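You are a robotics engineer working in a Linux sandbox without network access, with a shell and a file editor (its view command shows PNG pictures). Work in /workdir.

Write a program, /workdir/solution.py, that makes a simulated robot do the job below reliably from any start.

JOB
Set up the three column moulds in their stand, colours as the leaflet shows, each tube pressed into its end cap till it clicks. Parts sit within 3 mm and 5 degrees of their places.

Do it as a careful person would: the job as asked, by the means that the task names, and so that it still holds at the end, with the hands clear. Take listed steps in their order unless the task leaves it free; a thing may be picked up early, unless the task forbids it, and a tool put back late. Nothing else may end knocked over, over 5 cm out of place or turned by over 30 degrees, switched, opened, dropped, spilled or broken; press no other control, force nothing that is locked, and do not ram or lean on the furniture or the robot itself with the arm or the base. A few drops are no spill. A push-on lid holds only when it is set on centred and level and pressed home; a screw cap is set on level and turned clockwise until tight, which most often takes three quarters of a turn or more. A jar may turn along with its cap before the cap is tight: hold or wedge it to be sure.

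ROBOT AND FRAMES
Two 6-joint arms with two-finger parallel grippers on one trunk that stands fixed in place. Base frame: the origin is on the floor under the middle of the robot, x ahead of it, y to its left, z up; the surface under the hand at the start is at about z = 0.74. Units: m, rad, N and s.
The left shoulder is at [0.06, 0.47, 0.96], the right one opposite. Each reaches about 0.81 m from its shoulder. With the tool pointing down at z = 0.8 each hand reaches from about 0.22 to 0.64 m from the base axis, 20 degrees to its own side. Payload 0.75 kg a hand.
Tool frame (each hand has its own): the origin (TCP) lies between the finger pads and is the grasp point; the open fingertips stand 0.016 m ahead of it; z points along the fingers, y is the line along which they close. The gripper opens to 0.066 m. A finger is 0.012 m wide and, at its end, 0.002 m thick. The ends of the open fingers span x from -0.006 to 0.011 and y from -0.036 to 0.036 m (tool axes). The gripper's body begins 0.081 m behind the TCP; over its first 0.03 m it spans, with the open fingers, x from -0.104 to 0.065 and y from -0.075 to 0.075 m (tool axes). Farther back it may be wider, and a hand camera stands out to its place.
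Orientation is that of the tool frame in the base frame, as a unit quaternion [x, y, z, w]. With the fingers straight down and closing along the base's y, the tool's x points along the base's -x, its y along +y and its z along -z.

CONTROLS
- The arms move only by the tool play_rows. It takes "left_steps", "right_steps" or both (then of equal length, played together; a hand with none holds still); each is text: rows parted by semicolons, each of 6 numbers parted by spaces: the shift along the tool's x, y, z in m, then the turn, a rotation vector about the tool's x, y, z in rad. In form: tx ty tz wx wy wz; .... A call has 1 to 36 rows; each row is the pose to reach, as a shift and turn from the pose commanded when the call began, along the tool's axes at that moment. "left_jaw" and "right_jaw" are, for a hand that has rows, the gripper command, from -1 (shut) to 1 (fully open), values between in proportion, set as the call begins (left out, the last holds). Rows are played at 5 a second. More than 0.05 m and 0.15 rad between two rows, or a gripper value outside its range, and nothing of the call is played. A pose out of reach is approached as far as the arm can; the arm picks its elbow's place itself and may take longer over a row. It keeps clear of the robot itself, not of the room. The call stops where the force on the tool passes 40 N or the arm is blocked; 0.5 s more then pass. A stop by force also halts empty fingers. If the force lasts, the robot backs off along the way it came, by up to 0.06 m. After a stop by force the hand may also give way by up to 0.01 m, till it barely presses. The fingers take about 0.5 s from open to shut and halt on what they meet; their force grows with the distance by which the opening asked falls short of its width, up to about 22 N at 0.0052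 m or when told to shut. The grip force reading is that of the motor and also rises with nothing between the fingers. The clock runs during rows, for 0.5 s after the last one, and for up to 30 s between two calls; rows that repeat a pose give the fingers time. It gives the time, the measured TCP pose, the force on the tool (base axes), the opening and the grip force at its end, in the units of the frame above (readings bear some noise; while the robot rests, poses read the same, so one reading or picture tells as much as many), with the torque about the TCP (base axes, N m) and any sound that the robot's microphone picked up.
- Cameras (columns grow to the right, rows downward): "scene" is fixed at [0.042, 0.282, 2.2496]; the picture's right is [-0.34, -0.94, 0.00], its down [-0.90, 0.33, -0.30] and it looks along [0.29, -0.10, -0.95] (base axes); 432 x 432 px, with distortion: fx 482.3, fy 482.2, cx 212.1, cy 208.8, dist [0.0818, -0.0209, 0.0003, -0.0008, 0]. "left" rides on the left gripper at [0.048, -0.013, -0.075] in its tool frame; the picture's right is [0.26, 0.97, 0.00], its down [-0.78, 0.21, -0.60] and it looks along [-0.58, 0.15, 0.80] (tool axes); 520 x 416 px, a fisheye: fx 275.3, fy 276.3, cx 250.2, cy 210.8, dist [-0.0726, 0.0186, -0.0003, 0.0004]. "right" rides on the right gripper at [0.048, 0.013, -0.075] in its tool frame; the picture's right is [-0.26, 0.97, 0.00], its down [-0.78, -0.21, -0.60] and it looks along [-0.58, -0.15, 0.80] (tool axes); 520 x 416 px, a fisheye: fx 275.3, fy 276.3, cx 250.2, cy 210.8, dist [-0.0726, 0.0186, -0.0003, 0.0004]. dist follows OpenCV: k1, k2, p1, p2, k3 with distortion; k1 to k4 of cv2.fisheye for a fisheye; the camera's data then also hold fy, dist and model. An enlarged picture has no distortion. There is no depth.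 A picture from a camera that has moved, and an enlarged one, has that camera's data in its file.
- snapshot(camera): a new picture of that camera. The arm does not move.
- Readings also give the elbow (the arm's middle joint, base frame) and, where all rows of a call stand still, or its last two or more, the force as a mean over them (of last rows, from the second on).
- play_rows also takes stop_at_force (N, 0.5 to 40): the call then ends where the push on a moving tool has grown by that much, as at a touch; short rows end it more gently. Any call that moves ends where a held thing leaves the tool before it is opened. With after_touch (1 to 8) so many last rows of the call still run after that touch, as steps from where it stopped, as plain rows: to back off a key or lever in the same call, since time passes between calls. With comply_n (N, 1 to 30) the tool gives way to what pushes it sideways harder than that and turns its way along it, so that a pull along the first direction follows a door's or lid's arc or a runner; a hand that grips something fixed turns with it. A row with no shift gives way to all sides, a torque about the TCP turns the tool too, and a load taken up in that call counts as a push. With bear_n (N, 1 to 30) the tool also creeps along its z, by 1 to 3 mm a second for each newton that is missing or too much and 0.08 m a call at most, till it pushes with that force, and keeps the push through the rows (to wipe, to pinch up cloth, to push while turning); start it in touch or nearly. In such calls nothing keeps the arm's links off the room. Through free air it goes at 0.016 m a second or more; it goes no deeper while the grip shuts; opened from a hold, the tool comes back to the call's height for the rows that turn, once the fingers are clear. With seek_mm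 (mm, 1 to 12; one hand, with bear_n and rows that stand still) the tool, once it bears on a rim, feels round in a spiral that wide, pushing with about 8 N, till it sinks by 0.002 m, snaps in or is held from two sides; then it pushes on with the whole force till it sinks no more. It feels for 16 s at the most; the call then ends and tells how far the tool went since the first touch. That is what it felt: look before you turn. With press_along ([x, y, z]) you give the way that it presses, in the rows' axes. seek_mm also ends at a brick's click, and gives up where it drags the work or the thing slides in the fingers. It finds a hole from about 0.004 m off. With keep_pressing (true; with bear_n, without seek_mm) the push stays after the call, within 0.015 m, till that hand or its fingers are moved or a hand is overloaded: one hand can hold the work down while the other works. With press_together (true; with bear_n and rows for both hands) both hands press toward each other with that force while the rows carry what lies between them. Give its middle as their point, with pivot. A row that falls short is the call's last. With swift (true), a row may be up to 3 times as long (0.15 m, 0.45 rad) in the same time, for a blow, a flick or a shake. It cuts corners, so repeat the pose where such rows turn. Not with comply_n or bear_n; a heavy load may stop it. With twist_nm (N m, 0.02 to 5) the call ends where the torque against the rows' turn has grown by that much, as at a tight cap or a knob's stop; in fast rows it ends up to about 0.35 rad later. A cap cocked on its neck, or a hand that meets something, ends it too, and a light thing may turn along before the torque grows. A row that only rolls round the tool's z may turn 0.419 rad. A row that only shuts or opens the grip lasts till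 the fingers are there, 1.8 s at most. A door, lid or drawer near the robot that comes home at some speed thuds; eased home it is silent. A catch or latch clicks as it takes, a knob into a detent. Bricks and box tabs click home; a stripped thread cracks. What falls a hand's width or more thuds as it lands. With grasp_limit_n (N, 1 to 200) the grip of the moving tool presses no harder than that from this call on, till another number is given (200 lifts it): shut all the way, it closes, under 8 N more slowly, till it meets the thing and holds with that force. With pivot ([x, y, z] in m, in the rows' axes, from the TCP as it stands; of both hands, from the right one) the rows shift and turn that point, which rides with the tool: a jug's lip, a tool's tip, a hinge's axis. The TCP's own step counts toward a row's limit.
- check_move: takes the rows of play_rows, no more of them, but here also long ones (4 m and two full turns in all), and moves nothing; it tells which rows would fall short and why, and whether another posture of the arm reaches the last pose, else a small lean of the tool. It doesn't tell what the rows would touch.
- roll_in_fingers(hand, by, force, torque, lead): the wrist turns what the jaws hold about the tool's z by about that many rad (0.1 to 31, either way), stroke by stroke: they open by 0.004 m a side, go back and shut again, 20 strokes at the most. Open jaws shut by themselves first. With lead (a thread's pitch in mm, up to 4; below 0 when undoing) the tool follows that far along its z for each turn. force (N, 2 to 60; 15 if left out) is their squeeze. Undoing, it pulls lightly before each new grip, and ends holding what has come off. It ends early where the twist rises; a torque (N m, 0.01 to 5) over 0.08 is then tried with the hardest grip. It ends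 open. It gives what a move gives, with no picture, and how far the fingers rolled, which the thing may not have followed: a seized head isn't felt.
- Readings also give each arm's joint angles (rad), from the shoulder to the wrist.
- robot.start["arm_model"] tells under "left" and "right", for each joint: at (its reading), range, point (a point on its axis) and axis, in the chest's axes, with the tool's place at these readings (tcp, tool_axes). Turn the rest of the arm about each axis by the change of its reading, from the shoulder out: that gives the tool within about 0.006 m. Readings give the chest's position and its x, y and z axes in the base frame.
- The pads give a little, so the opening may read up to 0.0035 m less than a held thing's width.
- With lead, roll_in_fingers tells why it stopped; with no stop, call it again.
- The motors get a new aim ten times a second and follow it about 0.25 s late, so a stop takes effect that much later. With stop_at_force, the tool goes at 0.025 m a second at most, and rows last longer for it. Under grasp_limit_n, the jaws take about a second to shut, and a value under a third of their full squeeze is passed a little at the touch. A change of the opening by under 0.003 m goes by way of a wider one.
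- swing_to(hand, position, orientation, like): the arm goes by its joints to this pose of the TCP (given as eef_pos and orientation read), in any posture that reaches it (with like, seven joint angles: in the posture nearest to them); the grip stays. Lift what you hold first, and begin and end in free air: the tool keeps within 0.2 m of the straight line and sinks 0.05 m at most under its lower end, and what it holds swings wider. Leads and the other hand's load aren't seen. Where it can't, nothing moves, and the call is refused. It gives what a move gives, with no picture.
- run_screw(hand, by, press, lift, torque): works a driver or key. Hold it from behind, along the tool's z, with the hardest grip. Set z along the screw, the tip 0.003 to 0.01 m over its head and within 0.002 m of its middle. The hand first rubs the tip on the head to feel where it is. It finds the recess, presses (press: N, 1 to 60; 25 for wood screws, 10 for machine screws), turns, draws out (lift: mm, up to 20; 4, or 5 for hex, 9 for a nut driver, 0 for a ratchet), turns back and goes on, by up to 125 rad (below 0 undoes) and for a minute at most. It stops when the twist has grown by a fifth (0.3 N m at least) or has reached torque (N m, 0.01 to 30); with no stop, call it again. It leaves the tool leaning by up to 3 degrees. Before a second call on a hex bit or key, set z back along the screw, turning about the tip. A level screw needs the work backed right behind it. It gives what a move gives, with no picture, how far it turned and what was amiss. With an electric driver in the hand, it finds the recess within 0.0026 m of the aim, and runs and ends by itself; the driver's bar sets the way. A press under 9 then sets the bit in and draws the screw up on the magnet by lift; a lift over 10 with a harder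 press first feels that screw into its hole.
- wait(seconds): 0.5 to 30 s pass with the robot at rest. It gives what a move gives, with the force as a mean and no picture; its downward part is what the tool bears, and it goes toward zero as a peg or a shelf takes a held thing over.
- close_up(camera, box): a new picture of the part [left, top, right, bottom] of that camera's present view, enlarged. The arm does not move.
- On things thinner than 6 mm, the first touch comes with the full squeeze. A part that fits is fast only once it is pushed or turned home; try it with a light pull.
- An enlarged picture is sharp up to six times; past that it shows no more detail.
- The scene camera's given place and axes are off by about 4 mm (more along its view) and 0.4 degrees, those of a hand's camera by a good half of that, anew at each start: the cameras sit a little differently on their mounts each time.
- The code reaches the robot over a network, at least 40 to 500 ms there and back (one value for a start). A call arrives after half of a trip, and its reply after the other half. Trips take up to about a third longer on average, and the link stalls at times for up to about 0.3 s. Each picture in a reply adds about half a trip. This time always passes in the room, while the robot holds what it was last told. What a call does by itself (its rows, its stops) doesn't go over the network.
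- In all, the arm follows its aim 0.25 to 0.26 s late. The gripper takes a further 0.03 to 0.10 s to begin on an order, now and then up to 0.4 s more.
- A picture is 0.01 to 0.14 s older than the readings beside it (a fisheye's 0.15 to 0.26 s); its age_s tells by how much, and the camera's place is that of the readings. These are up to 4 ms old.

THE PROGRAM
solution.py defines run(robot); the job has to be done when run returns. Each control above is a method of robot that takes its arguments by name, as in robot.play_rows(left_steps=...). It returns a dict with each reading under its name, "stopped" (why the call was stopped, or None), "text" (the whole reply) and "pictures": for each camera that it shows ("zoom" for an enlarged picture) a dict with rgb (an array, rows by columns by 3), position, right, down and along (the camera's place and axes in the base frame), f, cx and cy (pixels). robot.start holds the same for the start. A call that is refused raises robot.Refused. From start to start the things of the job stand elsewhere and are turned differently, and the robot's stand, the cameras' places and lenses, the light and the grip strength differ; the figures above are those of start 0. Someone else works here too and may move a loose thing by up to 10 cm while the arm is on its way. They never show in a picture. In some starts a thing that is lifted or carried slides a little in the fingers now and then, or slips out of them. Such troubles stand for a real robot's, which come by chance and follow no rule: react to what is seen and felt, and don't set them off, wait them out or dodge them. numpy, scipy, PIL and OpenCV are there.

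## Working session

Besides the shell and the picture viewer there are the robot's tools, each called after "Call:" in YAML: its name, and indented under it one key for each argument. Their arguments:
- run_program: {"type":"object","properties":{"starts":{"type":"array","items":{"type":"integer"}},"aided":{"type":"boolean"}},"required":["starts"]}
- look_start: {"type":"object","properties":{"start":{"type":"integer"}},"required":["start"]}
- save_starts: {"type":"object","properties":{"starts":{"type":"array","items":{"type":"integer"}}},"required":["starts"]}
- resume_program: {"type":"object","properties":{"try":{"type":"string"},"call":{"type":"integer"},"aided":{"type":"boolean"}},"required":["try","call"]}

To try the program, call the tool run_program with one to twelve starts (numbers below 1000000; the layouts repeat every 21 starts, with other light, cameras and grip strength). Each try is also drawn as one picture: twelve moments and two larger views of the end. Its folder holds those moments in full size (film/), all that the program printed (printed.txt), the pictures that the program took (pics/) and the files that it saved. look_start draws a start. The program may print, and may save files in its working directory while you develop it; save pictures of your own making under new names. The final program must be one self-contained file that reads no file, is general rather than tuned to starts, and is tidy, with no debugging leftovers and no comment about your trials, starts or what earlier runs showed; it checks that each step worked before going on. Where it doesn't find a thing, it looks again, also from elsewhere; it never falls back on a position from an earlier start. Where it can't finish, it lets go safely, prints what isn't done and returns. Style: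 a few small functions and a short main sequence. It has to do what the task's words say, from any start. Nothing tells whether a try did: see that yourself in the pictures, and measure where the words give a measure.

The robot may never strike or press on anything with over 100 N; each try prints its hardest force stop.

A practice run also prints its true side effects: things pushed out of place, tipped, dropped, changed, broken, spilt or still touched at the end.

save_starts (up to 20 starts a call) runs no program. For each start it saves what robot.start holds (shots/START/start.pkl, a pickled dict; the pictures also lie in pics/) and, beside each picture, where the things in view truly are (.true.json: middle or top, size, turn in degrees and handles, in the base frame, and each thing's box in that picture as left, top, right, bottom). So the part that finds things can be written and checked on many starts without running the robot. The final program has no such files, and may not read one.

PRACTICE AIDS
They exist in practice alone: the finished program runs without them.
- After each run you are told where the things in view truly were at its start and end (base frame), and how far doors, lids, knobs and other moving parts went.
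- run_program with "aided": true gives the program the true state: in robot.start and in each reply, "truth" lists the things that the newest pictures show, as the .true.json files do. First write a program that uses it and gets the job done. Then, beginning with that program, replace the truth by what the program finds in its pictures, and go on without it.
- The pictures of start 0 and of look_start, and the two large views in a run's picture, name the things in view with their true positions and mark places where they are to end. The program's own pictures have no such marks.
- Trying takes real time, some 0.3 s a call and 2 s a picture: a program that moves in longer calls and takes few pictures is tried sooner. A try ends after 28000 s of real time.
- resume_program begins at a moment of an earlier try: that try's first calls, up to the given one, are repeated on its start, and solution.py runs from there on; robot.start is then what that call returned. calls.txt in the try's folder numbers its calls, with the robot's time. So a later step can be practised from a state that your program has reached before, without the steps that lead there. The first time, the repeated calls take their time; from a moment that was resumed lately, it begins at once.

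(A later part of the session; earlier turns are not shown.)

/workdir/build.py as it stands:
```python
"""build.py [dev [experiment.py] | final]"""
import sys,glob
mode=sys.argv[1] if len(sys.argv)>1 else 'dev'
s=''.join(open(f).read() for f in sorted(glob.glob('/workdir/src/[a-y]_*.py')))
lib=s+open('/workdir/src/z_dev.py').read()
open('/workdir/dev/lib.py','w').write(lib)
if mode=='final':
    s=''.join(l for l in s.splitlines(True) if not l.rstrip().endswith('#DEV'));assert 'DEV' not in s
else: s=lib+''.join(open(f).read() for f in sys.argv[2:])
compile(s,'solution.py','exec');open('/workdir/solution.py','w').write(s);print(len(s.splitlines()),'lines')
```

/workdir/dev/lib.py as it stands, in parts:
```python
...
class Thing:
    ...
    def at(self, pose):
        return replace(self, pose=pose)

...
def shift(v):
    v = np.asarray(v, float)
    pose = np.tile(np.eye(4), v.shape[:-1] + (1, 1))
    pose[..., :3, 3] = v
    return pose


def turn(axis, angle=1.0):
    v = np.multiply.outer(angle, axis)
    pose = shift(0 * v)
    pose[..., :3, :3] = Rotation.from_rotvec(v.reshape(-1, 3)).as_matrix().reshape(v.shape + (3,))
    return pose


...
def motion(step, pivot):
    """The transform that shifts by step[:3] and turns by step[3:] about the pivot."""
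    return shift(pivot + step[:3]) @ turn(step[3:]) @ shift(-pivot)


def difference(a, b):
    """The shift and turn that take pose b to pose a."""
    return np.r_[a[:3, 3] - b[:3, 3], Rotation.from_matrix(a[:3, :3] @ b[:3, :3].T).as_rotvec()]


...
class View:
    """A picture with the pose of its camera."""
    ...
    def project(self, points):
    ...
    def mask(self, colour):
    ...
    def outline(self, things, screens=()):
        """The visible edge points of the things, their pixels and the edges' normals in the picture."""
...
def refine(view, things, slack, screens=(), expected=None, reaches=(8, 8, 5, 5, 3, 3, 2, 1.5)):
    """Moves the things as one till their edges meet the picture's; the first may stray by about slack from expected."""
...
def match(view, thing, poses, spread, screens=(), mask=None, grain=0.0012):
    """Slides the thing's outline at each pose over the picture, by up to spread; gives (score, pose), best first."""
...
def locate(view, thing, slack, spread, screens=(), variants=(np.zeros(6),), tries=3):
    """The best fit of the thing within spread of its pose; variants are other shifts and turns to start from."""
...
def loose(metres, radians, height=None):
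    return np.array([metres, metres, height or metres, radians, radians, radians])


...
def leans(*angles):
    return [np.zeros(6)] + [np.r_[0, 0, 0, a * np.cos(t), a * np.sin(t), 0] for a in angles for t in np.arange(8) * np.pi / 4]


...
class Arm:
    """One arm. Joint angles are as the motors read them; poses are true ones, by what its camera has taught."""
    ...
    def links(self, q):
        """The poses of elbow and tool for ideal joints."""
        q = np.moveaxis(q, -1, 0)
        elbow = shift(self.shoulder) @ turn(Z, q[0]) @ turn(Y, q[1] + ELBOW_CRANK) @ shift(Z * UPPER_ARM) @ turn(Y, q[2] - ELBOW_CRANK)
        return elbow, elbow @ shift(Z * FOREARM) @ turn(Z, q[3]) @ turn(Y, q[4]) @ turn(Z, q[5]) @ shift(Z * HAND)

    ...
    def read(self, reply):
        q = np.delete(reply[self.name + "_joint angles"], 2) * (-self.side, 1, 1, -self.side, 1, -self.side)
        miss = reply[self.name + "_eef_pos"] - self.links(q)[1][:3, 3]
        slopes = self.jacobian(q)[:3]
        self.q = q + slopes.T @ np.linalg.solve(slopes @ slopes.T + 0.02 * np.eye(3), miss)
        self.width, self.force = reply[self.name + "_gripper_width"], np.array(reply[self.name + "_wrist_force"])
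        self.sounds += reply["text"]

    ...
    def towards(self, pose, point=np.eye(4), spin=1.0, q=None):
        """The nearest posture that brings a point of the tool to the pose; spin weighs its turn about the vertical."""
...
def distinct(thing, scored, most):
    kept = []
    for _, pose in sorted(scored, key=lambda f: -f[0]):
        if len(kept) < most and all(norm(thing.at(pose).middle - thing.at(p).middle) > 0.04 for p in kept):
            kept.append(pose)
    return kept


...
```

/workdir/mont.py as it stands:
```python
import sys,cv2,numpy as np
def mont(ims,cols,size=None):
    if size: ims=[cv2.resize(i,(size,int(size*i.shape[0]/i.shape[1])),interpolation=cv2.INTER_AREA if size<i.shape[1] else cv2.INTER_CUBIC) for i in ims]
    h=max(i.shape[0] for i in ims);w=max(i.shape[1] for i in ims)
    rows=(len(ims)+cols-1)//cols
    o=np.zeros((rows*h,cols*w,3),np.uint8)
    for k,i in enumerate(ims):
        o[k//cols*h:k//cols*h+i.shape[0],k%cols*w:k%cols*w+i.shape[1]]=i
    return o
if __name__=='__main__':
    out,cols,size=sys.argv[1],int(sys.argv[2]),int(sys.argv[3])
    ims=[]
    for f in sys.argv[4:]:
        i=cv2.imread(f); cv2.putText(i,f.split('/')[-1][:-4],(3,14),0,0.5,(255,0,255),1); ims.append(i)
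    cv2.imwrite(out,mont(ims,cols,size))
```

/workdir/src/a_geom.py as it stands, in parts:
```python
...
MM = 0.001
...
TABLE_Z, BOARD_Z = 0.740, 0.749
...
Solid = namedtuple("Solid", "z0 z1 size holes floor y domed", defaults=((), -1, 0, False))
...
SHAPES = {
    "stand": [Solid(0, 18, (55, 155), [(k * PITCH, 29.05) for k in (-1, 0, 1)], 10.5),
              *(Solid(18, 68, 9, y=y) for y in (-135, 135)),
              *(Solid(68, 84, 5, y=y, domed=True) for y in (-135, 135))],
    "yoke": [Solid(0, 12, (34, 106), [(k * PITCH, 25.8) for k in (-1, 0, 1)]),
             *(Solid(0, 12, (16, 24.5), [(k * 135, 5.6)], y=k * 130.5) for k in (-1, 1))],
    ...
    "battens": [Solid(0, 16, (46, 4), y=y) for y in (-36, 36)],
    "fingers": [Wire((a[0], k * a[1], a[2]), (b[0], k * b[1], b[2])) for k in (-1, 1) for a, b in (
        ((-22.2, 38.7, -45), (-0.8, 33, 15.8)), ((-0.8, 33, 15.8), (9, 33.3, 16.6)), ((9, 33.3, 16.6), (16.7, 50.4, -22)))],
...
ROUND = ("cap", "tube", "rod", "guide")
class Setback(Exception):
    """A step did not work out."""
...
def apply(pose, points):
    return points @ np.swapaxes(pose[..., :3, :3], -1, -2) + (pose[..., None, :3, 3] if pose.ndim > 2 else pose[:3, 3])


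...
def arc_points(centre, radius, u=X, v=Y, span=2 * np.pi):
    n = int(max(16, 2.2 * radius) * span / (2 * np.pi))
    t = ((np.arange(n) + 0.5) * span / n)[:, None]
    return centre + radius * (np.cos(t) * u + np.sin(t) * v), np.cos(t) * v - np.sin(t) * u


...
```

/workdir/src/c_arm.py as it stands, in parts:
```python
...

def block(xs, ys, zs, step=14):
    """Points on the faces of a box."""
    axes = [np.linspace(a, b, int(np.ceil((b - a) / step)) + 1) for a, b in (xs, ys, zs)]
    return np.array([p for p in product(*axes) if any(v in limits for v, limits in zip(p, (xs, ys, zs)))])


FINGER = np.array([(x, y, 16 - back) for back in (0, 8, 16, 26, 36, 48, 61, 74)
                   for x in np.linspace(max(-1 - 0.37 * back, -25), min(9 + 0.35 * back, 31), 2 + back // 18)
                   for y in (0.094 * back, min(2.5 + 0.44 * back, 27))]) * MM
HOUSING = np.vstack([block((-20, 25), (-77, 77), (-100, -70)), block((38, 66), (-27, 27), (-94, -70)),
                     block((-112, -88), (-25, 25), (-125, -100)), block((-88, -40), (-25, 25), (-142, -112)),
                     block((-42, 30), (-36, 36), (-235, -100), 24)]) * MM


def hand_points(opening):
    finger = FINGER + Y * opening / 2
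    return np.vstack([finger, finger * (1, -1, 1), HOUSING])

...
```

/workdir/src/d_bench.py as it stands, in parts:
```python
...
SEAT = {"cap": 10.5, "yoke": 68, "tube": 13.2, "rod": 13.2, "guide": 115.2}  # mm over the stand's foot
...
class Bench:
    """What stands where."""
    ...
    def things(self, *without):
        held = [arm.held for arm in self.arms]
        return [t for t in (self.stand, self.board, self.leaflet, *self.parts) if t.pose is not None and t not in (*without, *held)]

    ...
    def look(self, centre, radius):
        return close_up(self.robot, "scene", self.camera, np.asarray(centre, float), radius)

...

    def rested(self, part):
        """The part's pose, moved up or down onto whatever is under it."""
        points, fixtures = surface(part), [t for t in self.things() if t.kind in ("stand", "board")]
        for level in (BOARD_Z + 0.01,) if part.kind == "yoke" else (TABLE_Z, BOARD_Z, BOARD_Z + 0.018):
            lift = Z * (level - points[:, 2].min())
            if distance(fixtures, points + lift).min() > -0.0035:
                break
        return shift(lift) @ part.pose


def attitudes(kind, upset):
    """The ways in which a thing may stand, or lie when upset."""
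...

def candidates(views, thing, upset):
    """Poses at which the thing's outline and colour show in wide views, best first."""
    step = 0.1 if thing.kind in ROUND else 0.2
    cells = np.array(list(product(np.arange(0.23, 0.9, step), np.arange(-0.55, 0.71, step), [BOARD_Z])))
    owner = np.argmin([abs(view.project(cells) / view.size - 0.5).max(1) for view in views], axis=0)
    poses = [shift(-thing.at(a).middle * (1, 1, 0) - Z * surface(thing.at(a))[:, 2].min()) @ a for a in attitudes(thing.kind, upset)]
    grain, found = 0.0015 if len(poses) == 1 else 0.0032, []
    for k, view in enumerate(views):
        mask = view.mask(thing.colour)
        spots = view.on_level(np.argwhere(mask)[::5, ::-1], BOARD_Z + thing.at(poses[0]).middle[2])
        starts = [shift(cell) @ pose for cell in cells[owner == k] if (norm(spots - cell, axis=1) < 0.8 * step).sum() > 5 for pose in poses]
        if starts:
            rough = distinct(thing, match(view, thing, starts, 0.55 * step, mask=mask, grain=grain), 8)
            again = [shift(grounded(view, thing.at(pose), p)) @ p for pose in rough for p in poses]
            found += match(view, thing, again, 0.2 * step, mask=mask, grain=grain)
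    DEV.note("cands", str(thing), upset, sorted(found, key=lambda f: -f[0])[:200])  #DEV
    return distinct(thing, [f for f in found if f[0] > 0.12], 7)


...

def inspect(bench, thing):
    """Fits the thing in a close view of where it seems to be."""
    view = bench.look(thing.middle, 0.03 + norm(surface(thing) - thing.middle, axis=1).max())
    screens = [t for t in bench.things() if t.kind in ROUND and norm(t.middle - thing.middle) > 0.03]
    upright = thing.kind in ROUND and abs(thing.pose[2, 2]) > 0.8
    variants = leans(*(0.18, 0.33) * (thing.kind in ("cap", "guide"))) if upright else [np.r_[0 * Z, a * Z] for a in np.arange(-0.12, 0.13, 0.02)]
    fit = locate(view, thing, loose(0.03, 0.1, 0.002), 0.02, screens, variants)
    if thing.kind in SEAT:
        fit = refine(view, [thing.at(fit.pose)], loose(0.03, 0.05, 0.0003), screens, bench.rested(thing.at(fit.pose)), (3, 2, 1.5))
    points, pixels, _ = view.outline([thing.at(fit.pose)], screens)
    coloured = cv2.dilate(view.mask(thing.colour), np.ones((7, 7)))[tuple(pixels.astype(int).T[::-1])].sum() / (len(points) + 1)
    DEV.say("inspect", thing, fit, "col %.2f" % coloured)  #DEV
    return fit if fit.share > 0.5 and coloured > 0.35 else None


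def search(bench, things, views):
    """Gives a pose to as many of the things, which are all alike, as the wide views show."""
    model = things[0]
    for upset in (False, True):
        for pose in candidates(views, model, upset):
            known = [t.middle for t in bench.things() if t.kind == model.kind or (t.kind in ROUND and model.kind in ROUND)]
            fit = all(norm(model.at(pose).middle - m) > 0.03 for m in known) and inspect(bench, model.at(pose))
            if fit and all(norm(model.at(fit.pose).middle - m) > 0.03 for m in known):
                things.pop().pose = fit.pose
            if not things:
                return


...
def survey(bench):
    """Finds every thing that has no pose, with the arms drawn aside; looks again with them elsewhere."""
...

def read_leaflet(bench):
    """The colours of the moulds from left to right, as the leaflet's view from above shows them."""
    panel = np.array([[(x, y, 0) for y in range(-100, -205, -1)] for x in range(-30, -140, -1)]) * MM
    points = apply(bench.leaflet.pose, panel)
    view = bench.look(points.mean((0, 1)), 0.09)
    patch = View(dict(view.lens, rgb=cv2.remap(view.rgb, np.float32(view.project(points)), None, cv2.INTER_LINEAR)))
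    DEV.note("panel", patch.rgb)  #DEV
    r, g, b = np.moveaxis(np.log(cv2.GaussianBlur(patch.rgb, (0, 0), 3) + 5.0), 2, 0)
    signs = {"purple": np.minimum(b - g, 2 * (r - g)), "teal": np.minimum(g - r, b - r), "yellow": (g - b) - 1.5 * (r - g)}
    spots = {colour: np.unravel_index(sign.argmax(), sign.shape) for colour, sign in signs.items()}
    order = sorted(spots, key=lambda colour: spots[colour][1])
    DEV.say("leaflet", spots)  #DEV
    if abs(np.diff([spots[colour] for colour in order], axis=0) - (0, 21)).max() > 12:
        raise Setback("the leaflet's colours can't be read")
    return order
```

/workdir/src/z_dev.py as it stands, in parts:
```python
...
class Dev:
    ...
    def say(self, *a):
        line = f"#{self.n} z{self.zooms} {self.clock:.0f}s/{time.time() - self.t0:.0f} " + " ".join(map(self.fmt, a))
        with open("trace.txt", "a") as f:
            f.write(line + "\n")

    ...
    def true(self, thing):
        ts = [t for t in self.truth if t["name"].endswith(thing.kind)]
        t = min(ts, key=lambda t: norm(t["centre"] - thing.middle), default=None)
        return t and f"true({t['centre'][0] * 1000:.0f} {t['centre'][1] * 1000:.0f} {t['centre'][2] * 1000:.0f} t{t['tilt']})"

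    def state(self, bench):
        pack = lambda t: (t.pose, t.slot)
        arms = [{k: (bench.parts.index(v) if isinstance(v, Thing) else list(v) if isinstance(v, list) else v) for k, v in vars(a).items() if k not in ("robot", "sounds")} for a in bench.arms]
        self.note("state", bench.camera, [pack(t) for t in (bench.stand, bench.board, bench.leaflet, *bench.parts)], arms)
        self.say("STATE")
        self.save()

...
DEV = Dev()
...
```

View /tmp/m.png

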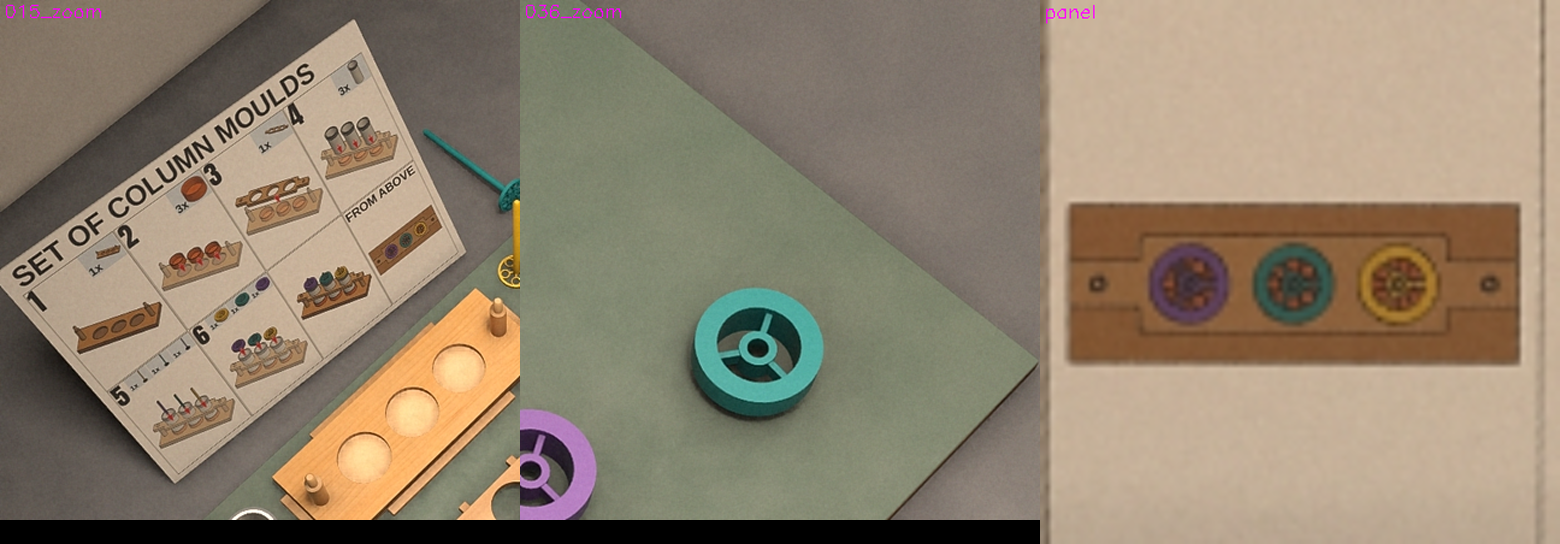

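```bash
cd /workdir && cat > dev/l2.py <<'E'
import sys;sys.path.insert(0,'/workdir/dev')
from lib import *
from scipy.optimize import least_squares
np.set_printoptions(precision=1,suppress=True,linewidth=200)
run_=sys.argv[1]
log=pickle.load(open(f'/workdir/runs/{run_}/log.pkl','rb'));start=pickle.load(open(f'/workdir/runs/{run_}/start.pkl','rb'))
class R: pass
r=R();r.start=start
def pose(d,n): return shift(d[n+'_eef_pos'])@turn(Rotation.from_quat(d[n+'_orientation']).as_rotvec())
for n in('left','right'):
    a=Arm(r,n);C0=C=a.links(a.q)[1];data=[]
    print(n,start[n+'_orientation'],difference(C0,pose(start,n))*1000,difference(shift(C0[:3,3])@turn(Y,np.pi),C0)*1000)
    for e in log:
        if e[2]=='call' and n+'_steps' in e[4]:
            v=np.array(e[4][n+'_steps'].split(';')[-1].split(),float);C=C@motion(v,0*Z);a.read(e[5])
        if e[2]=='follow' and e[3]==n: data.append((C,a.q.copy(),e))
    def res(x): return np.concatenate([difference(motion(x,C0[:3,3])@C,a.links(q)[1])/loose(.003,.015) for C,q,e in data])
    s=least_squares(res,np.zeros(6));print('E',s.x*1000)
    for C,q,e in data:
        qc=a.towards(motion(s.x,C0[:3,3])@C,q=q)
        print(e[0],(qc-q)*1000,difference(motion(s.x,C0[:3,3])@C,a.links(q)[1])*1000)
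E
python3 dev/l2.py 010_start1
```

```text
left [0.001, 1.0, 0.004, -0.005] [ 0.1 -0.1 -0.  -0.3  1.5 -0.5] [  0.    0.    0.   -7.7 -11.5   2.5]
E [-0.4  0.5 -2.1 -5.3 -4.4  3.2]
1 [-17.6 -16.2   7.4  16.4 -15.1 -17.6] [ 1.1 -0.5  2.  24.9 11.8  1.7]
35 [ -0.2 -22.6  19.2  -8.3 -18.7  -2.6] [ -2.1  -0.4   6.  -21.9  -9.6   0.5]
39 [ 3.3 14.4  9.9 -8.9 24.6 11.1] [-1.2  2.4 -5.  -0.6 -1.1  3.8]
42 [  2.6   2.3  11.1  18.1  -4.1 -19.8] [ 0.5  2.6 -4.2  4.5  0.7  6.4]
44 [  0.2   1.9  -1.5  11.5  11.1 -15.6] [  0.9  -1.5   2.  -12.7  -8.   -1.1]
47 [ -1.4  -8.6  14.9 -11.8  -8.6  18.9] [-2.1 -0.2  0.5 -1.  -9.7 -1.8]
50 [  0.5  -3.2   5.7 -11.5 -13.3  12.3] [  1.2  -0.1   0.8  -5.4 -11.6   3.4]
52 [  1.7  -4.5   9.7   1.5 -13.1  -9.9] [-0.4  0.5 -1.6 -9.7  4.6 -4. ]
54 [  3.2   0.1   3.6   2.9 -17.6 -10.6] [  1.1  -1.5  -0.1 -16.   -1.4   2.1]
56 [-19.5 -17.5  16.   18.2 -18.8 -17.7] [ 1.1 -1.4 -0.4 21.4 13.8  0.4]
right [0.0, 1.0, -0.004, -0.004] [-0.   0.   0.  -2.4  0.1  1.1] [ 0.   0.   0.  10.4 -8.1 -1.1]
E [ 0.2 -0.1 -4.8  3.4 -0.3 -1.5]
2 [ 14.5 -11.9   2.3 -16.2 -15.8  14.3] [  0.5  -1.2   2.6 -26.6  11.4  -1.3]
58 [  2.8 -23.1  24.7   4.2 -19.1   2.1] [-2.9  0.2  5.5 16.8 -6.8  2. ]
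62 [ 0.1  6.8  3.2  9.8  9.2 -9.7] [-0.1 -0.8 -3.  -0.6 -0.7 -2.5]
65 [ -1.   -5.5   7.7 -10.  -20.3  15.8] [ 0.2  1.   2.5 18.5 -7.1  2.2]
67 [ -0.4  12.5   5.4 -26.9  17.3  29.8] [-0.  -0.  -3.8  4.1 -3.6  1.1]
70 [  1.5  -2.8   8.3   2.1 -14.2 -14.6] [  0.6  -0.4  -1.3  -5.4 -13.3  -3.4]
73 [ -4.6 -11.7  10.   -0.4 -20.   10.6] [ 0.7  0.2  1.9 20.4  5.7  6.3]
75 [ -1.3  -9.2  19.2   4.6 -21.1  -7.6] [  0.3  -0.9  -0.6   4.6 -10.4  -7.7]
77 [ -0.9 -40.3  88.   -0.4 -49.7  28.5] [ 0.  -1.1 -2.6 10.1 -1.7  2.3]
80 [ 19.6 -25.8  25.4 -18.4 -24.1  27. ] [  0.9   2.9  -1.3 -25.6  11.5  -9.2]
```

```bash
cd /workdir && cat > dev/ld.py <<'E'
"""helpers to load a run"""
import sys,glob,json;sys.path.insert(0,'/workdir/dev');sys.path.insert(0,'/workdir')
from lib import *
from mont import mont
np.set_printoptions(precision=1,suppress=True,linewidth=200)
class Run:
    def __init__(s,name):
        s.dir=sorted(glob.glob(f'/workdir/runs/{name}*'))[0];s.log=pickle.load(open(s.dir+'/log.pkl','rb'));s.zs=sorted(glob.glob(s.dir+'/pics/*_zoom.png'),key=lambda f:int(f.split('/')[-1].split('_')[0]))
    def pic(s,n):
        f=s.zs[n-1];d=json.load(open(f[:-4]+'.json'));d['rgb']=cv2.imread(f)[...,::-1].copy();d['number']=n;return d
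    def notes(s,k): return [e for e in s.log if e[2]==k]
    def draw(s,e,scale=1):
        _,_,_,n,vp,t,fit,scr=e;v=View(s.pic(n),vp);im=cv2.resize(v.rgb[...,::-1],None,fx=scale,fy=scale,interpolation=cv2.INTER_CUBIC)
        for pose,c in((t[2],(0,0,255)),(fit[0],(0,255,0))):
            for p in v.outline([Thing(t[0],t[1],pose)],[Thing(*x) for x in scr])[1]: cv2.circle(im,tuple((((p+.5)*scale-.5)*16).astype(int)),10,c,-1,cv2.LINE_AA,4)
        cv2.putText(im,f'z{n} {t[0]} {fit[1]:.2f}',(3,14),0,.5,(255,0,255),1);return im
if __name__=='__main__':
    r=Run(sys.argv[1]);cols,size=int(sys.argv[2]),int(sys.argv[3]);ims=[]
    for a in sys.argv[4:]:
        n,_,k=a.partition(':');n=int(n);es=[e for e in r.notes('fit') if e[3]==n and e[5][0].startswith(k)] if k!='raw' else []
        if es: ims.append(r.draw(es[-1],max(1,size/520)))
        else:
            im=r.pic(n)['rgb'][...,::-1].copy();cv2.putText(im,f'z{n}',(3,14),0,.5,(255,0,255),1);ims.append(im)
    cv2.imwrite('/tmp/m.png',mont(ims,cols,size))
E
cat > dev/l3.py <<'E'
from ld import *
r=Run('010');ims=[]
for n in(3,6,21,24):
    v=View(r.pic(n));m=v.mask('white');im=v.rgb[...,::-1].copy();ims.append(im.copy());im[m>0]=(255,0,255);ims.append(im)
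cv2.imwrite('/tmp/m.png',mont(ims[::2]+ims[1::2],4,380))
for e in r.notes('cands'):
    if 'tube' in e[3]:
        t=Thing('tube','white');print(e[4],[(round(float(s),2),(t.at(p).middle*1000).round().tolist()) for s,p in e[5] if any(p is q for q in distinct(t,e[5],9))])
E
cd dev && python3 l3.py
```

```text
False [(0.53, [544.0, 285.0, 804.0]), (0.49, [544.0, 370.0, 804.0]), (0.17, [486.0, 563.0, 804.0]), (0.17, [738.0, 323.0, 790.0]), (0.16, [755.0, 269.0, 793.0]), (0.16, [696.0, 273.0, 797.0]), (0.12, [586.0, 378.0, 803.0]), (0.11, [408.0, -480.0, 798.0]), (0.1, [809.0, -188.0, 801.0])]
True [(0.48, [823.0, 347.0, 789.0]), (0.48, [741.0, 352.0, 786.0]), (0.48, [507.0, 559.0, 775.0]), (0.48, [729.0, 243.0, 787.0]), (0.46, [785.0, 240.0, 764.0]), (0.43, [548.0, 285.0, 804.0]), (0.43, [548.0, 372.0, 804.0]), (0.36, [448.0, -540.0, 785.0]), (0.33, [448.0, -583.0, 779.0])]
```

View /tmp/m.png

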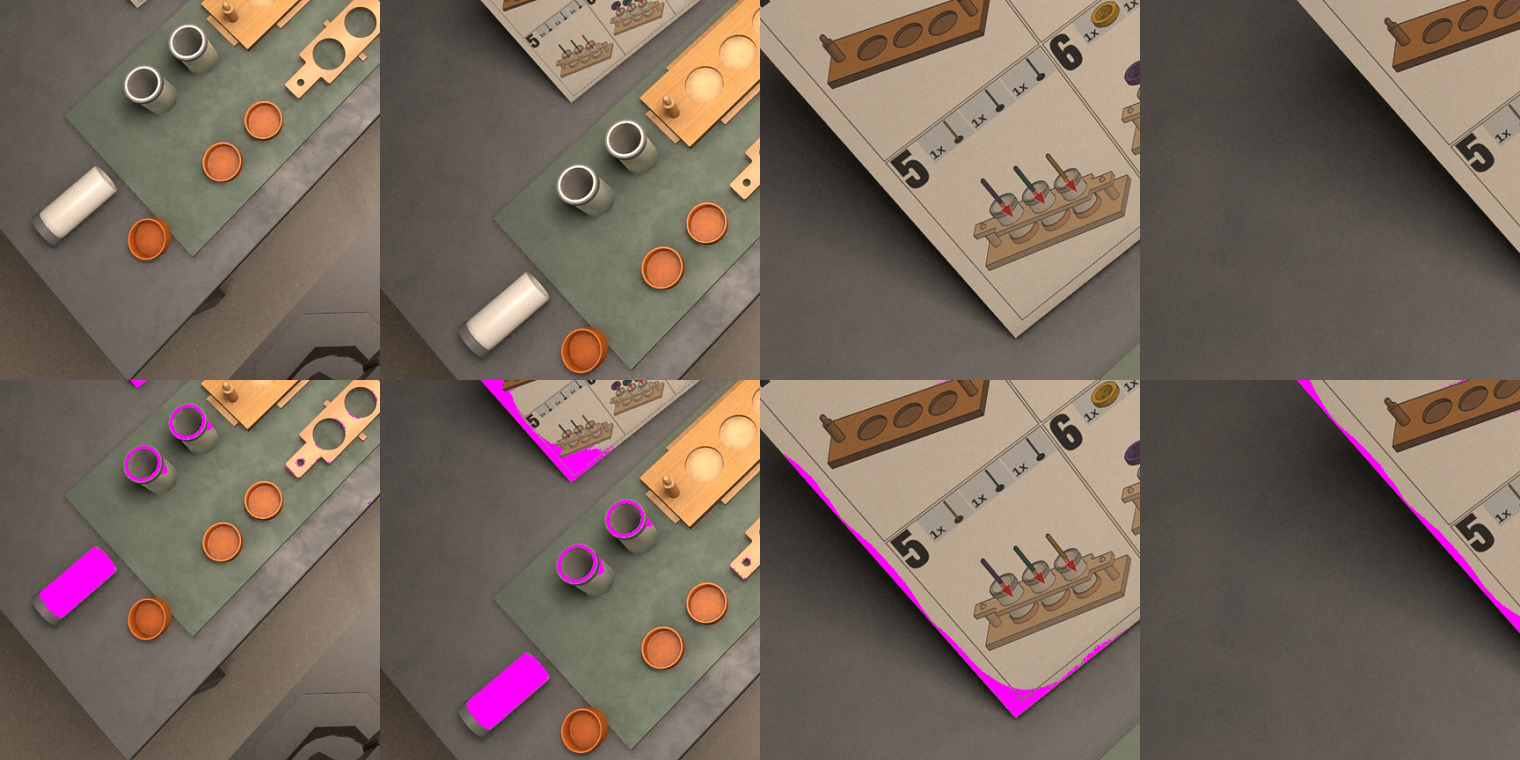

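```bash
cd /workdir && git init -q 2>/dev/null; printf 'runs\nshots\npics\nstart0\n' > .gitignore; git add -A >/dev/null 2>&1; git commit -qm wip >/dev/null 2>&1; cat > dev/sub.py <<'E'
import re
def sub(f,a,b):
    f='/workdir/src/'+f;s=open(f).read();assert s.count(a)==1,(f,s.count(a),a);open(f,'w').write(s.replace(a,b))
def put(f,name,new):
    """replace a def (top level or method) by name"""
    f='/workdir/src/'+f;L=open(f).read().split('\n')
    i=[k for k,l in enumerate(L) if re.match(r'\s*def '+name+r'\(',l)];assert len(i)==1,(f,name,i);i=i[0]
    ind=len(L[i])-len(L[i].lstrip());j=i+1
    while j<len(L) and (not L[j].strip() or len(L[j])-len(L[j].lstrip())>ind): j+=1
    if new:
        while not L[j-1].strip(): j-=1
    open(f,'w').write('\n'.join(L[:i]+(new.strip('\n').split('\n') if new else [])+L[j:]))
E
cat > /tmp/ed.py <<'E'
import sys;sys.path.insert(0,'/workdir/dev')
from sub import *
put('a_geom.py','surface','''
def block(xs, ys, zs, step=14):
    """Points on the faces of a box."""
    axes = [np.linspace(a, b, int(np.ceil((b - a) / step)) + 1) for a, b in (xs, ys, zs)]
    return np.array([p for p in product(*axes) if any(v in limits for v, limits in zip(p, (xs, ys, zs)))])


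def surface(thing):
    """Points spread over the thing."""
    points = []
    for s in SHAPES[thing.kind]:
        if np.isscalar(s.size):
            points += [arc_points((0, s.y, z), s.size)[0][::4] for z in np.linspace(s.z0, s.z1, (s.z1 - s.z0) // 15 + 2)]
        else:
            points.append(block((-s.size[0], s.size[0]), (s.y - s.size[1], s.y + s.size[1]), (s.z0, s.z1), 24))
    return apply(thing.pose, np.vstack(points) * MM)
''')
put('c_arm.py','block','')
sub('a_geom.py','''    "fingers": [Wire''','''    "finger": [Solid(z, z + 19, (8 + 0.37 * (5 - z), 3 + 0.2 * (5 - z)), y=2.5 + 0.2 * (5 - z)) for z in (-2, -21, -40, -59)],
    "palm": [Solid(-100, -70, (24, 77)), Solid(-140, -95, (112, 26)), Solid(-240, -95, (42, 36))],
    "fingers": [Wire''')
put('d_bench.py','rested','''
    def rested(self, part):
        """The part's pose, moved up or down onto whatever is under it."""
        points = surface(part)
        floor = np.full(len(points), BOARD_Z + 0.01 if part.kind == "yoke" else TABLE_Z)
        for fixture in (self.board, self.stand):
            plate = SHAPES[fixture.kind][0]
            over = (abs(apply(inv(fixture.pose), points)[:, :2]) / MM + 5 < plate.size).all(1)
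            floor[over] = floor[over].clip(BOARD_Z + plate.z1 * MM)
        return shift(Z * (floor - points[:, 2]).max()) @ part.pose
''')
sub('d_bench.py','def candidates(views, thing, upset):','def candidates(bench, views, thing, upset):')
sub('d_bench.py','''        mask = view.mask(thing.colour)
''','''        mask = view.mask(thing.colour)
        if bench.leaflet.pose is not None:
            sheet = view.project(1.06 * surface(bench.leaflet) - 0.06 * bench.leaflet.middle)
            cv2.fillConvexPoly(mask, cv2.convexHull(np.int32(sheet)), 0)
''')
sub('d_bench.py','candidates(views, model, upset)','candidates(bench, views, model, upset)')
put('d_bench.py','inspect','''
def inspect(bench, thing):
    """Fits the thing in a close view of where it seems to be."""
    view = bench.look(thing.middle, 0.03 + norm(surface(thing) - thing.middle, axis=1).max())
    screens = [t for t in bench.things() if t.kind in ROUND and norm(t.middle - thing.middle) > 0.03]
    if thing.kind in ROUND and abs(thing.pose[2, 2]) > 0.8:
        variants = leans(*(0.18, 0.33) * (thing.kind in ("cap", "guide")))
    else:
        variants = [np.r_[0 * Z, (a + b) * Z] for a in np.arange(-0.12, 0.13, 0.02) for b in {0, np.pi * (thing.kind in ROUND)}]
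    fit = locate(view, thing.at(bench.rested(thing)) if thing.kind in SEAT else thing, loose(0.03, 0.2, 0.002), 0.02, screens, variants, 6)
    if thing.kind in SEAT:
        fit = refine(view, [thing.at(fit.pose)], loose(0.03, 0.2, 0.0001), screens, bench.rested(thing.at(fit.pose)))
    points, pixels, _ = view.outline([thing.at(fit.pose)], screens)
    coloured = cv2.dilate(view.mask(thing.colour), np.ones((7, 7)))[tuple(pixels.astype(int).T[::-1])].sum() / (len(points) + 1)
    DEV.say("inspect", thing, fit, "col %.2f" % coloured)  #DEV
    return fit if fit.share > 0.5 and coloured > 0.35 else None
''')
put('d_bench.py','read_leaflet','''
def read_leaflet(bench):
    """The colours of the moulds from left to right, as the leaflet's view from above shows them."""
    moulds = apply(bench.leaflet.pose, np.array([block((-97, -77), (y - 10, y + 10), (0, 0), 1) for y in (-130, -151, -172)]) * MM)
    view = bench.look(moulds.mean((0, 1)), 0.09)
    r, g, b = cv2.split(np.log(cv2.remap(cv2.blur(view.rgb, (3, 3)), np.float32(view.project(moulds)), None, cv2.INTER_LINEAR) + 5.0))
    signs = {"purple": b - g + 0.5 * (r - g), "teal": g - r, "yellow": g - b - 1.5 * (r - g)}
    order = {np.percentile(sign, 88, axis=1).argmax(): colour for colour, sign in signs.items()}
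    DEV.say("leaflet", {c: np.percentile(s, 88, axis=1).round(2).tolist() for c, s in signs.items()})  #DEV
    if len(order) < 3:
        raise Setback("the leaflet's colours can't be read")
    return [order[slot] for slot in range(3)]
''')
E
python3 /tmp/ed.py; cat > dev/x2.py <<'E'
def experiment(robot):
    bench=Bench(robot)
    survey(bench)
    bad=[]
    for t in (bench.stand,bench.leaflet,*bench.parts):
        DEV.say('FOUND',t,None if t.pose is None else shift(t.middle-t.pose[:3,3])@t.pose,None if t.pose is None else DEV.true(t))
    try: DEV.say(read_leaflet(bench))
    except Setback as e: DEV.say(e)
    DEV.state(bench)
E
python3 build.py dev dev/x2.py
```

```text
976 lines
```

Call:
run_program:
  starts: [0,15,3,13]
  aided: true

```text
start 0: the program ran to its end; ended at 34 s after 28 calls; force stops 0; side effects: none; picture: runs/011_start0/film.png
truly, at the start (base frame, m): yoke middle [0.397, 0.12, 0.765], turned -90.0 degrees; end cap middle [0.397, 0.335, 0.761], turned -90.0 degrees; pull-through rod middle [0.462, -0.184, 0.824], turned -102.0 degrees; rod guide middle [0.472, -0.376, 0.75], turned 19.0 degrees; end cap middle [0.397, 0.421, 0.761], turned -90.0 degrees; pull-through rod middle [0.586, -0.074, 0.824], turned 91.0 degrees; rod guide middle [0.31, 0.029, 0.754], turned -112.0 degrees; end cap middle [0.378, 0.53, 0.761], turned -121.0 degrees; pull-through rod middle [0.38, -0.179, 0.824], turned -141.0 degrees; rod guide middle [0.608, -0.2, 0.759], turned 102.0 degrees; mould tube middle [0.542, 0.335, 0.804], turned 90.0 degrees; mould tube middle [0.545, 0.454, 0.804], turned 87.0 degrees; mould tube middle [0.53, 0.619, 0.795], turned 7.0 degrees; column mould board middle [0.482, 0.12, 0.749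], turned -90.0 degrees; column stand middle [0.552, 0.12, 0.793], turned -90.0 degrees; leaflet middle [0.772, 0.211, 0.873], turned -83.0 degrees
truly, at the end (base frame, m): yoke middle [0.397, 0.12, 0.765], turned -90.0 degrees; end cap middle [0.397, 0.335, 0.761], turned -90.0 degrees; pull-through rod middle [0.462, -0.184, 0.824], turned -102.0 degrees; rod guide middle [0.472, -0.376, 0.75], turned 19.0 degrees; end cap middle [0.397, 0.421, 0.761], turned -90.0 degrees; pull-through rod middle [0.586, -0.074, 0.824], turned 91.0 degrees; rod guide middle [0.31, 0.029, 0.754], turned -112.0 degrees; end cap middle [0.378, 0.53, 0.761], turned -121.0 degrees; pull-through rod middle [0.38, -0.179, 0.824], turned -141.0 degrees; rod guide middle [0.608, -0.2, 0.759], turned 102.0 degrees; mould tube middle [0.542, 0.335, 0.804], turned 90.0 degrees; mould tube middle [0.545, 0.454, 0.804], turned 87.0 degrees; mould tube middle [0.53, 0.619, 0.795], turned 7.0 degrees

start 15: the program ran to its end; ended at 121 s after 95 calls; force stops 0; side effects: none; picture: runs/011_start15/film.png
truly, at the start (base frame, m): yoke middle [0.297, 0.07, 0.765], turned -90.0 degrees; end cap middle [0.297, 0.285, 0.761], turned -90.0 degrees; pull-through rod middle [0.298, -0.317, 0.824], turned -97.0 degrees; rod guide middle [0.502, -0.224, 0.759], turned -14.0 degrees; end cap middle [0.297, 0.371, 0.761], turned -90.0 degrees; pull-through rod middle [0.294, -0.237, 0.824], turned -137.0 degrees; rod guide middle [0.535, -0.34, 0.757], turned -62.0 degrees; end cap middle [0.364, 0.561, 0.752], turned -93.0 degrees; pull-through rod middle [0.198, -0.176, 0.815], turned 90.0 degrees; rod guide middle [0.406, -0.454, 0.75], turned -119.0 degrees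; mould tube middle [0.442, 0.285, 0.804], turned 90.0 degrees; mould tube middle [0.442, 0.371, 0.804], turned 90.0 degrees; mould tube middle [0.599, 0.471, 0.766], turned -85.0 degrees; column mould board middle [0.382, 0.07, 0.749], turned -90.0 degrees; column stand middle [0.452, 0.07, 0.793], turned -90.0 degrees; leaflet middle [0.686, 0.084, 0.873], turned -83.0 degrees
truly, at the end (base frame, m): yoke middle [0.297, 0.07, 0.765], turned -90.0 degrees; end cap middle [0.297, 0.285, 0.761], turned -90.0 degrees; pull-through rod middle [0.298, -0.317, 0.824], turned -97.0 degrees; rod guide middle [0.502, -0.224, 0.759], turned -14.0 degrees; end cap middle [0.297, 0.371, 0.761], turned -90.0 degrees; pull-through rod middle [0.294, -0.237, 0.824], turned -137.0 degrees; rod guide middle [0.535, -0.34, 0.757], turned -62.0 degrees; end cap middle [0.364, 0.561, 0.752], turned -93.0 degrees; pull-through rod middle [0.198, -0.176, 0.815], turned 90.0 degrees; rod guide middle [0.406, -0.454, 0.75], turned -119.0 degrees; mould tube middle [0.442, 0.285, 0.804], turned 90.0 degrees; mould tube middle [0.442, 0.371, 0.804], turned 90.0 degrees; mould tube middle [0.599, 0.471, 0.766], turned -85.0 degrees; slat middle [0.397, -0.715, 0.748], turned -92.0 degrees

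start 3: the program ran to its end; ended at 32 s after 32 calls; force stops 0; side effects: none; picture: runs/011_start3/film.png
truly, at the start (base frame, m): yoke middle [0.397, 0.02, 0.765], turned -90.0 degrees; end cap middle [0.397, 0.235, 0.761], turned -90.0 degrees; pull-through rod middle [0.591, -0.265, 0.824], turned -108.0 degrees; rod guide middle [0.592, -0.361, 0.759], turned 11.0 degrees; end cap middle [0.397, 0.321, 0.761], turned -90.0 degrees; pull-through rod middle [0.515, -0.391, 0.824], turned 50.0 degrees; rod guide middle [0.367, -0.247, 0.759], turned -12.0 degrees; end cap middle [0.406, 0.455, 0.759], turned 8.0 degrees; pull-through rod middle [0.336, -0.461, 0.815], turned -108.0 degrees; rod guide middle [0.31, -0.364, 0.754], turned -96.0 degrees; mould tube middle [0.542, 0.235, 0.804], turned 90.0 degrees; mould tube middle [0.542, 0.321, 0.804], turned 90.0 degrees; mould tube middle [0.469, 0.534, 0.766], turned -158.0 degrees; column mould board middle [0.482, 0.02, 0.749], turned -90.0 degrees; column stand middle [0.552, 0.02, 0.793], turned -90.0 degrees
truly, at the end (base frame, m): yoke middle [0.397, 0.02, 0.765], turned -90.0 degrees; end cap middle [0.397, 0.235, 0.761], turned -90.0 degrees; pull-through rod middle [0.591, -0.265, 0.824], turned -108.0 degrees; rod guide middle [0.592, -0.361, 0.759], turned 11.0 degrees; end cap middle [0.397, 0.321, 0.761], turned -90.0 degrees; pull-through rod middle [0.515, -0.391, 0.824], turned 50.0 degrees; rod guide middle [0.367, -0.247, 0.759], turned -12.0 degrees; end cap middle [0.406, 0.455, 0.759], turned 8.0 degrees; pull-through rod middle [0.336, -0.461, 0.815], turned -108.0 degrees; rod guide middle [0.31, -0.364, 0.754], turned -96.0 degrees; mould tube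 middle [0.542, 0.235, 0.804], turned 90.0 degrees; mould tube middle [0.542, 0.321, 0.804], turned 90.0 degrees; mould tube middle [0.469, 0.534, 0.766], turned -158.0 degrees

start 13: the program ran to its end; ended at 73 s after 89 calls; force stops 0; side effects: none; picture: runs/011_start13/film.png
truly, at the start (base frame, m): yoke middle [0.397, 0.12, 0.765], turned -90.0 degrees; end cap middle [0.371, 0.33, 0.761], turned 6.0 degrees; pull-through rod middle [0.4, -0.089, 0.824], turned -176.0 degrees; rod guide middle [0.31, -0.104, 0.754], turned -147.0 degrees; end cap middle [0.395, 0.459, 0.761], turned -176.0 degrees; pull-through rod middle [0.603, -0.412, 0.752], turned 175.0 degrees; rod guide middle [0.467, -0.224, 0.759], turned -176.0 degrees; end cap middle [0.427, 0.568, 0.757], turned 95.0 degrees; pull-through rod middle [0.61, -0.092, 0.824], turned -94.0 degrees; rod guide middle [0.615, -0.166, 0.759], turned 93.0 degrees; mould tube middle [0.542, 0.335, 0.804], turned 90.0 degrees; mould tube middle [0.542, 0.421, 0.804], turned 90.0 degrees; mould tube middle [0.59, 0.535, 0.804], turned 101.0 degrees; column mould board middle [0.482, 0.12, 0.749], turned -90.0 degrees; column stand middle [0.552, 0.12, 0.793], turned -90.0 degrees
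truly, at the end (base frame, m): yoke middle [0.397, 0.12, 0.765], turned -90.0 degrees; end cap middle [0.371, 0.33, 0.761], turned 6.0 degrees; pull-through rod middle [0.4, -0.089, 0.824], turned -176.0 degrees; rod guide middle [0.31, -0.104, 0.754], turned -147.0 degrees; end cap middle [0.395, 0.459, 0.761], turned -176.0 degrees; pull-through rod middle [0.603, -0.412, 0.752], turned 175.0 degrees; rod guide middle [0.467, -0.224, 0.759], turned -176.0 degrees; end cap middle [0.427, 0.568, 0.757], turned 95.0 degrees; pull-through rod middle [0.61, -0.092, 0.824], turned -94.0 degrees; rod guide middle [0.615, -0.166, 0.759], turned 93.0 degrees; mould tube middle [0.542, 0.335, 0.804], turned 90.0 degrees; mould tube middle [0.542, 0.421, 0.804], turned 90.0 degrees; mould tube middle [0.59, 0.535, 0.804], turned 101.0 degrees; slat middle [0.497, -0.665, 0.748], turned -92.0 degrees
```

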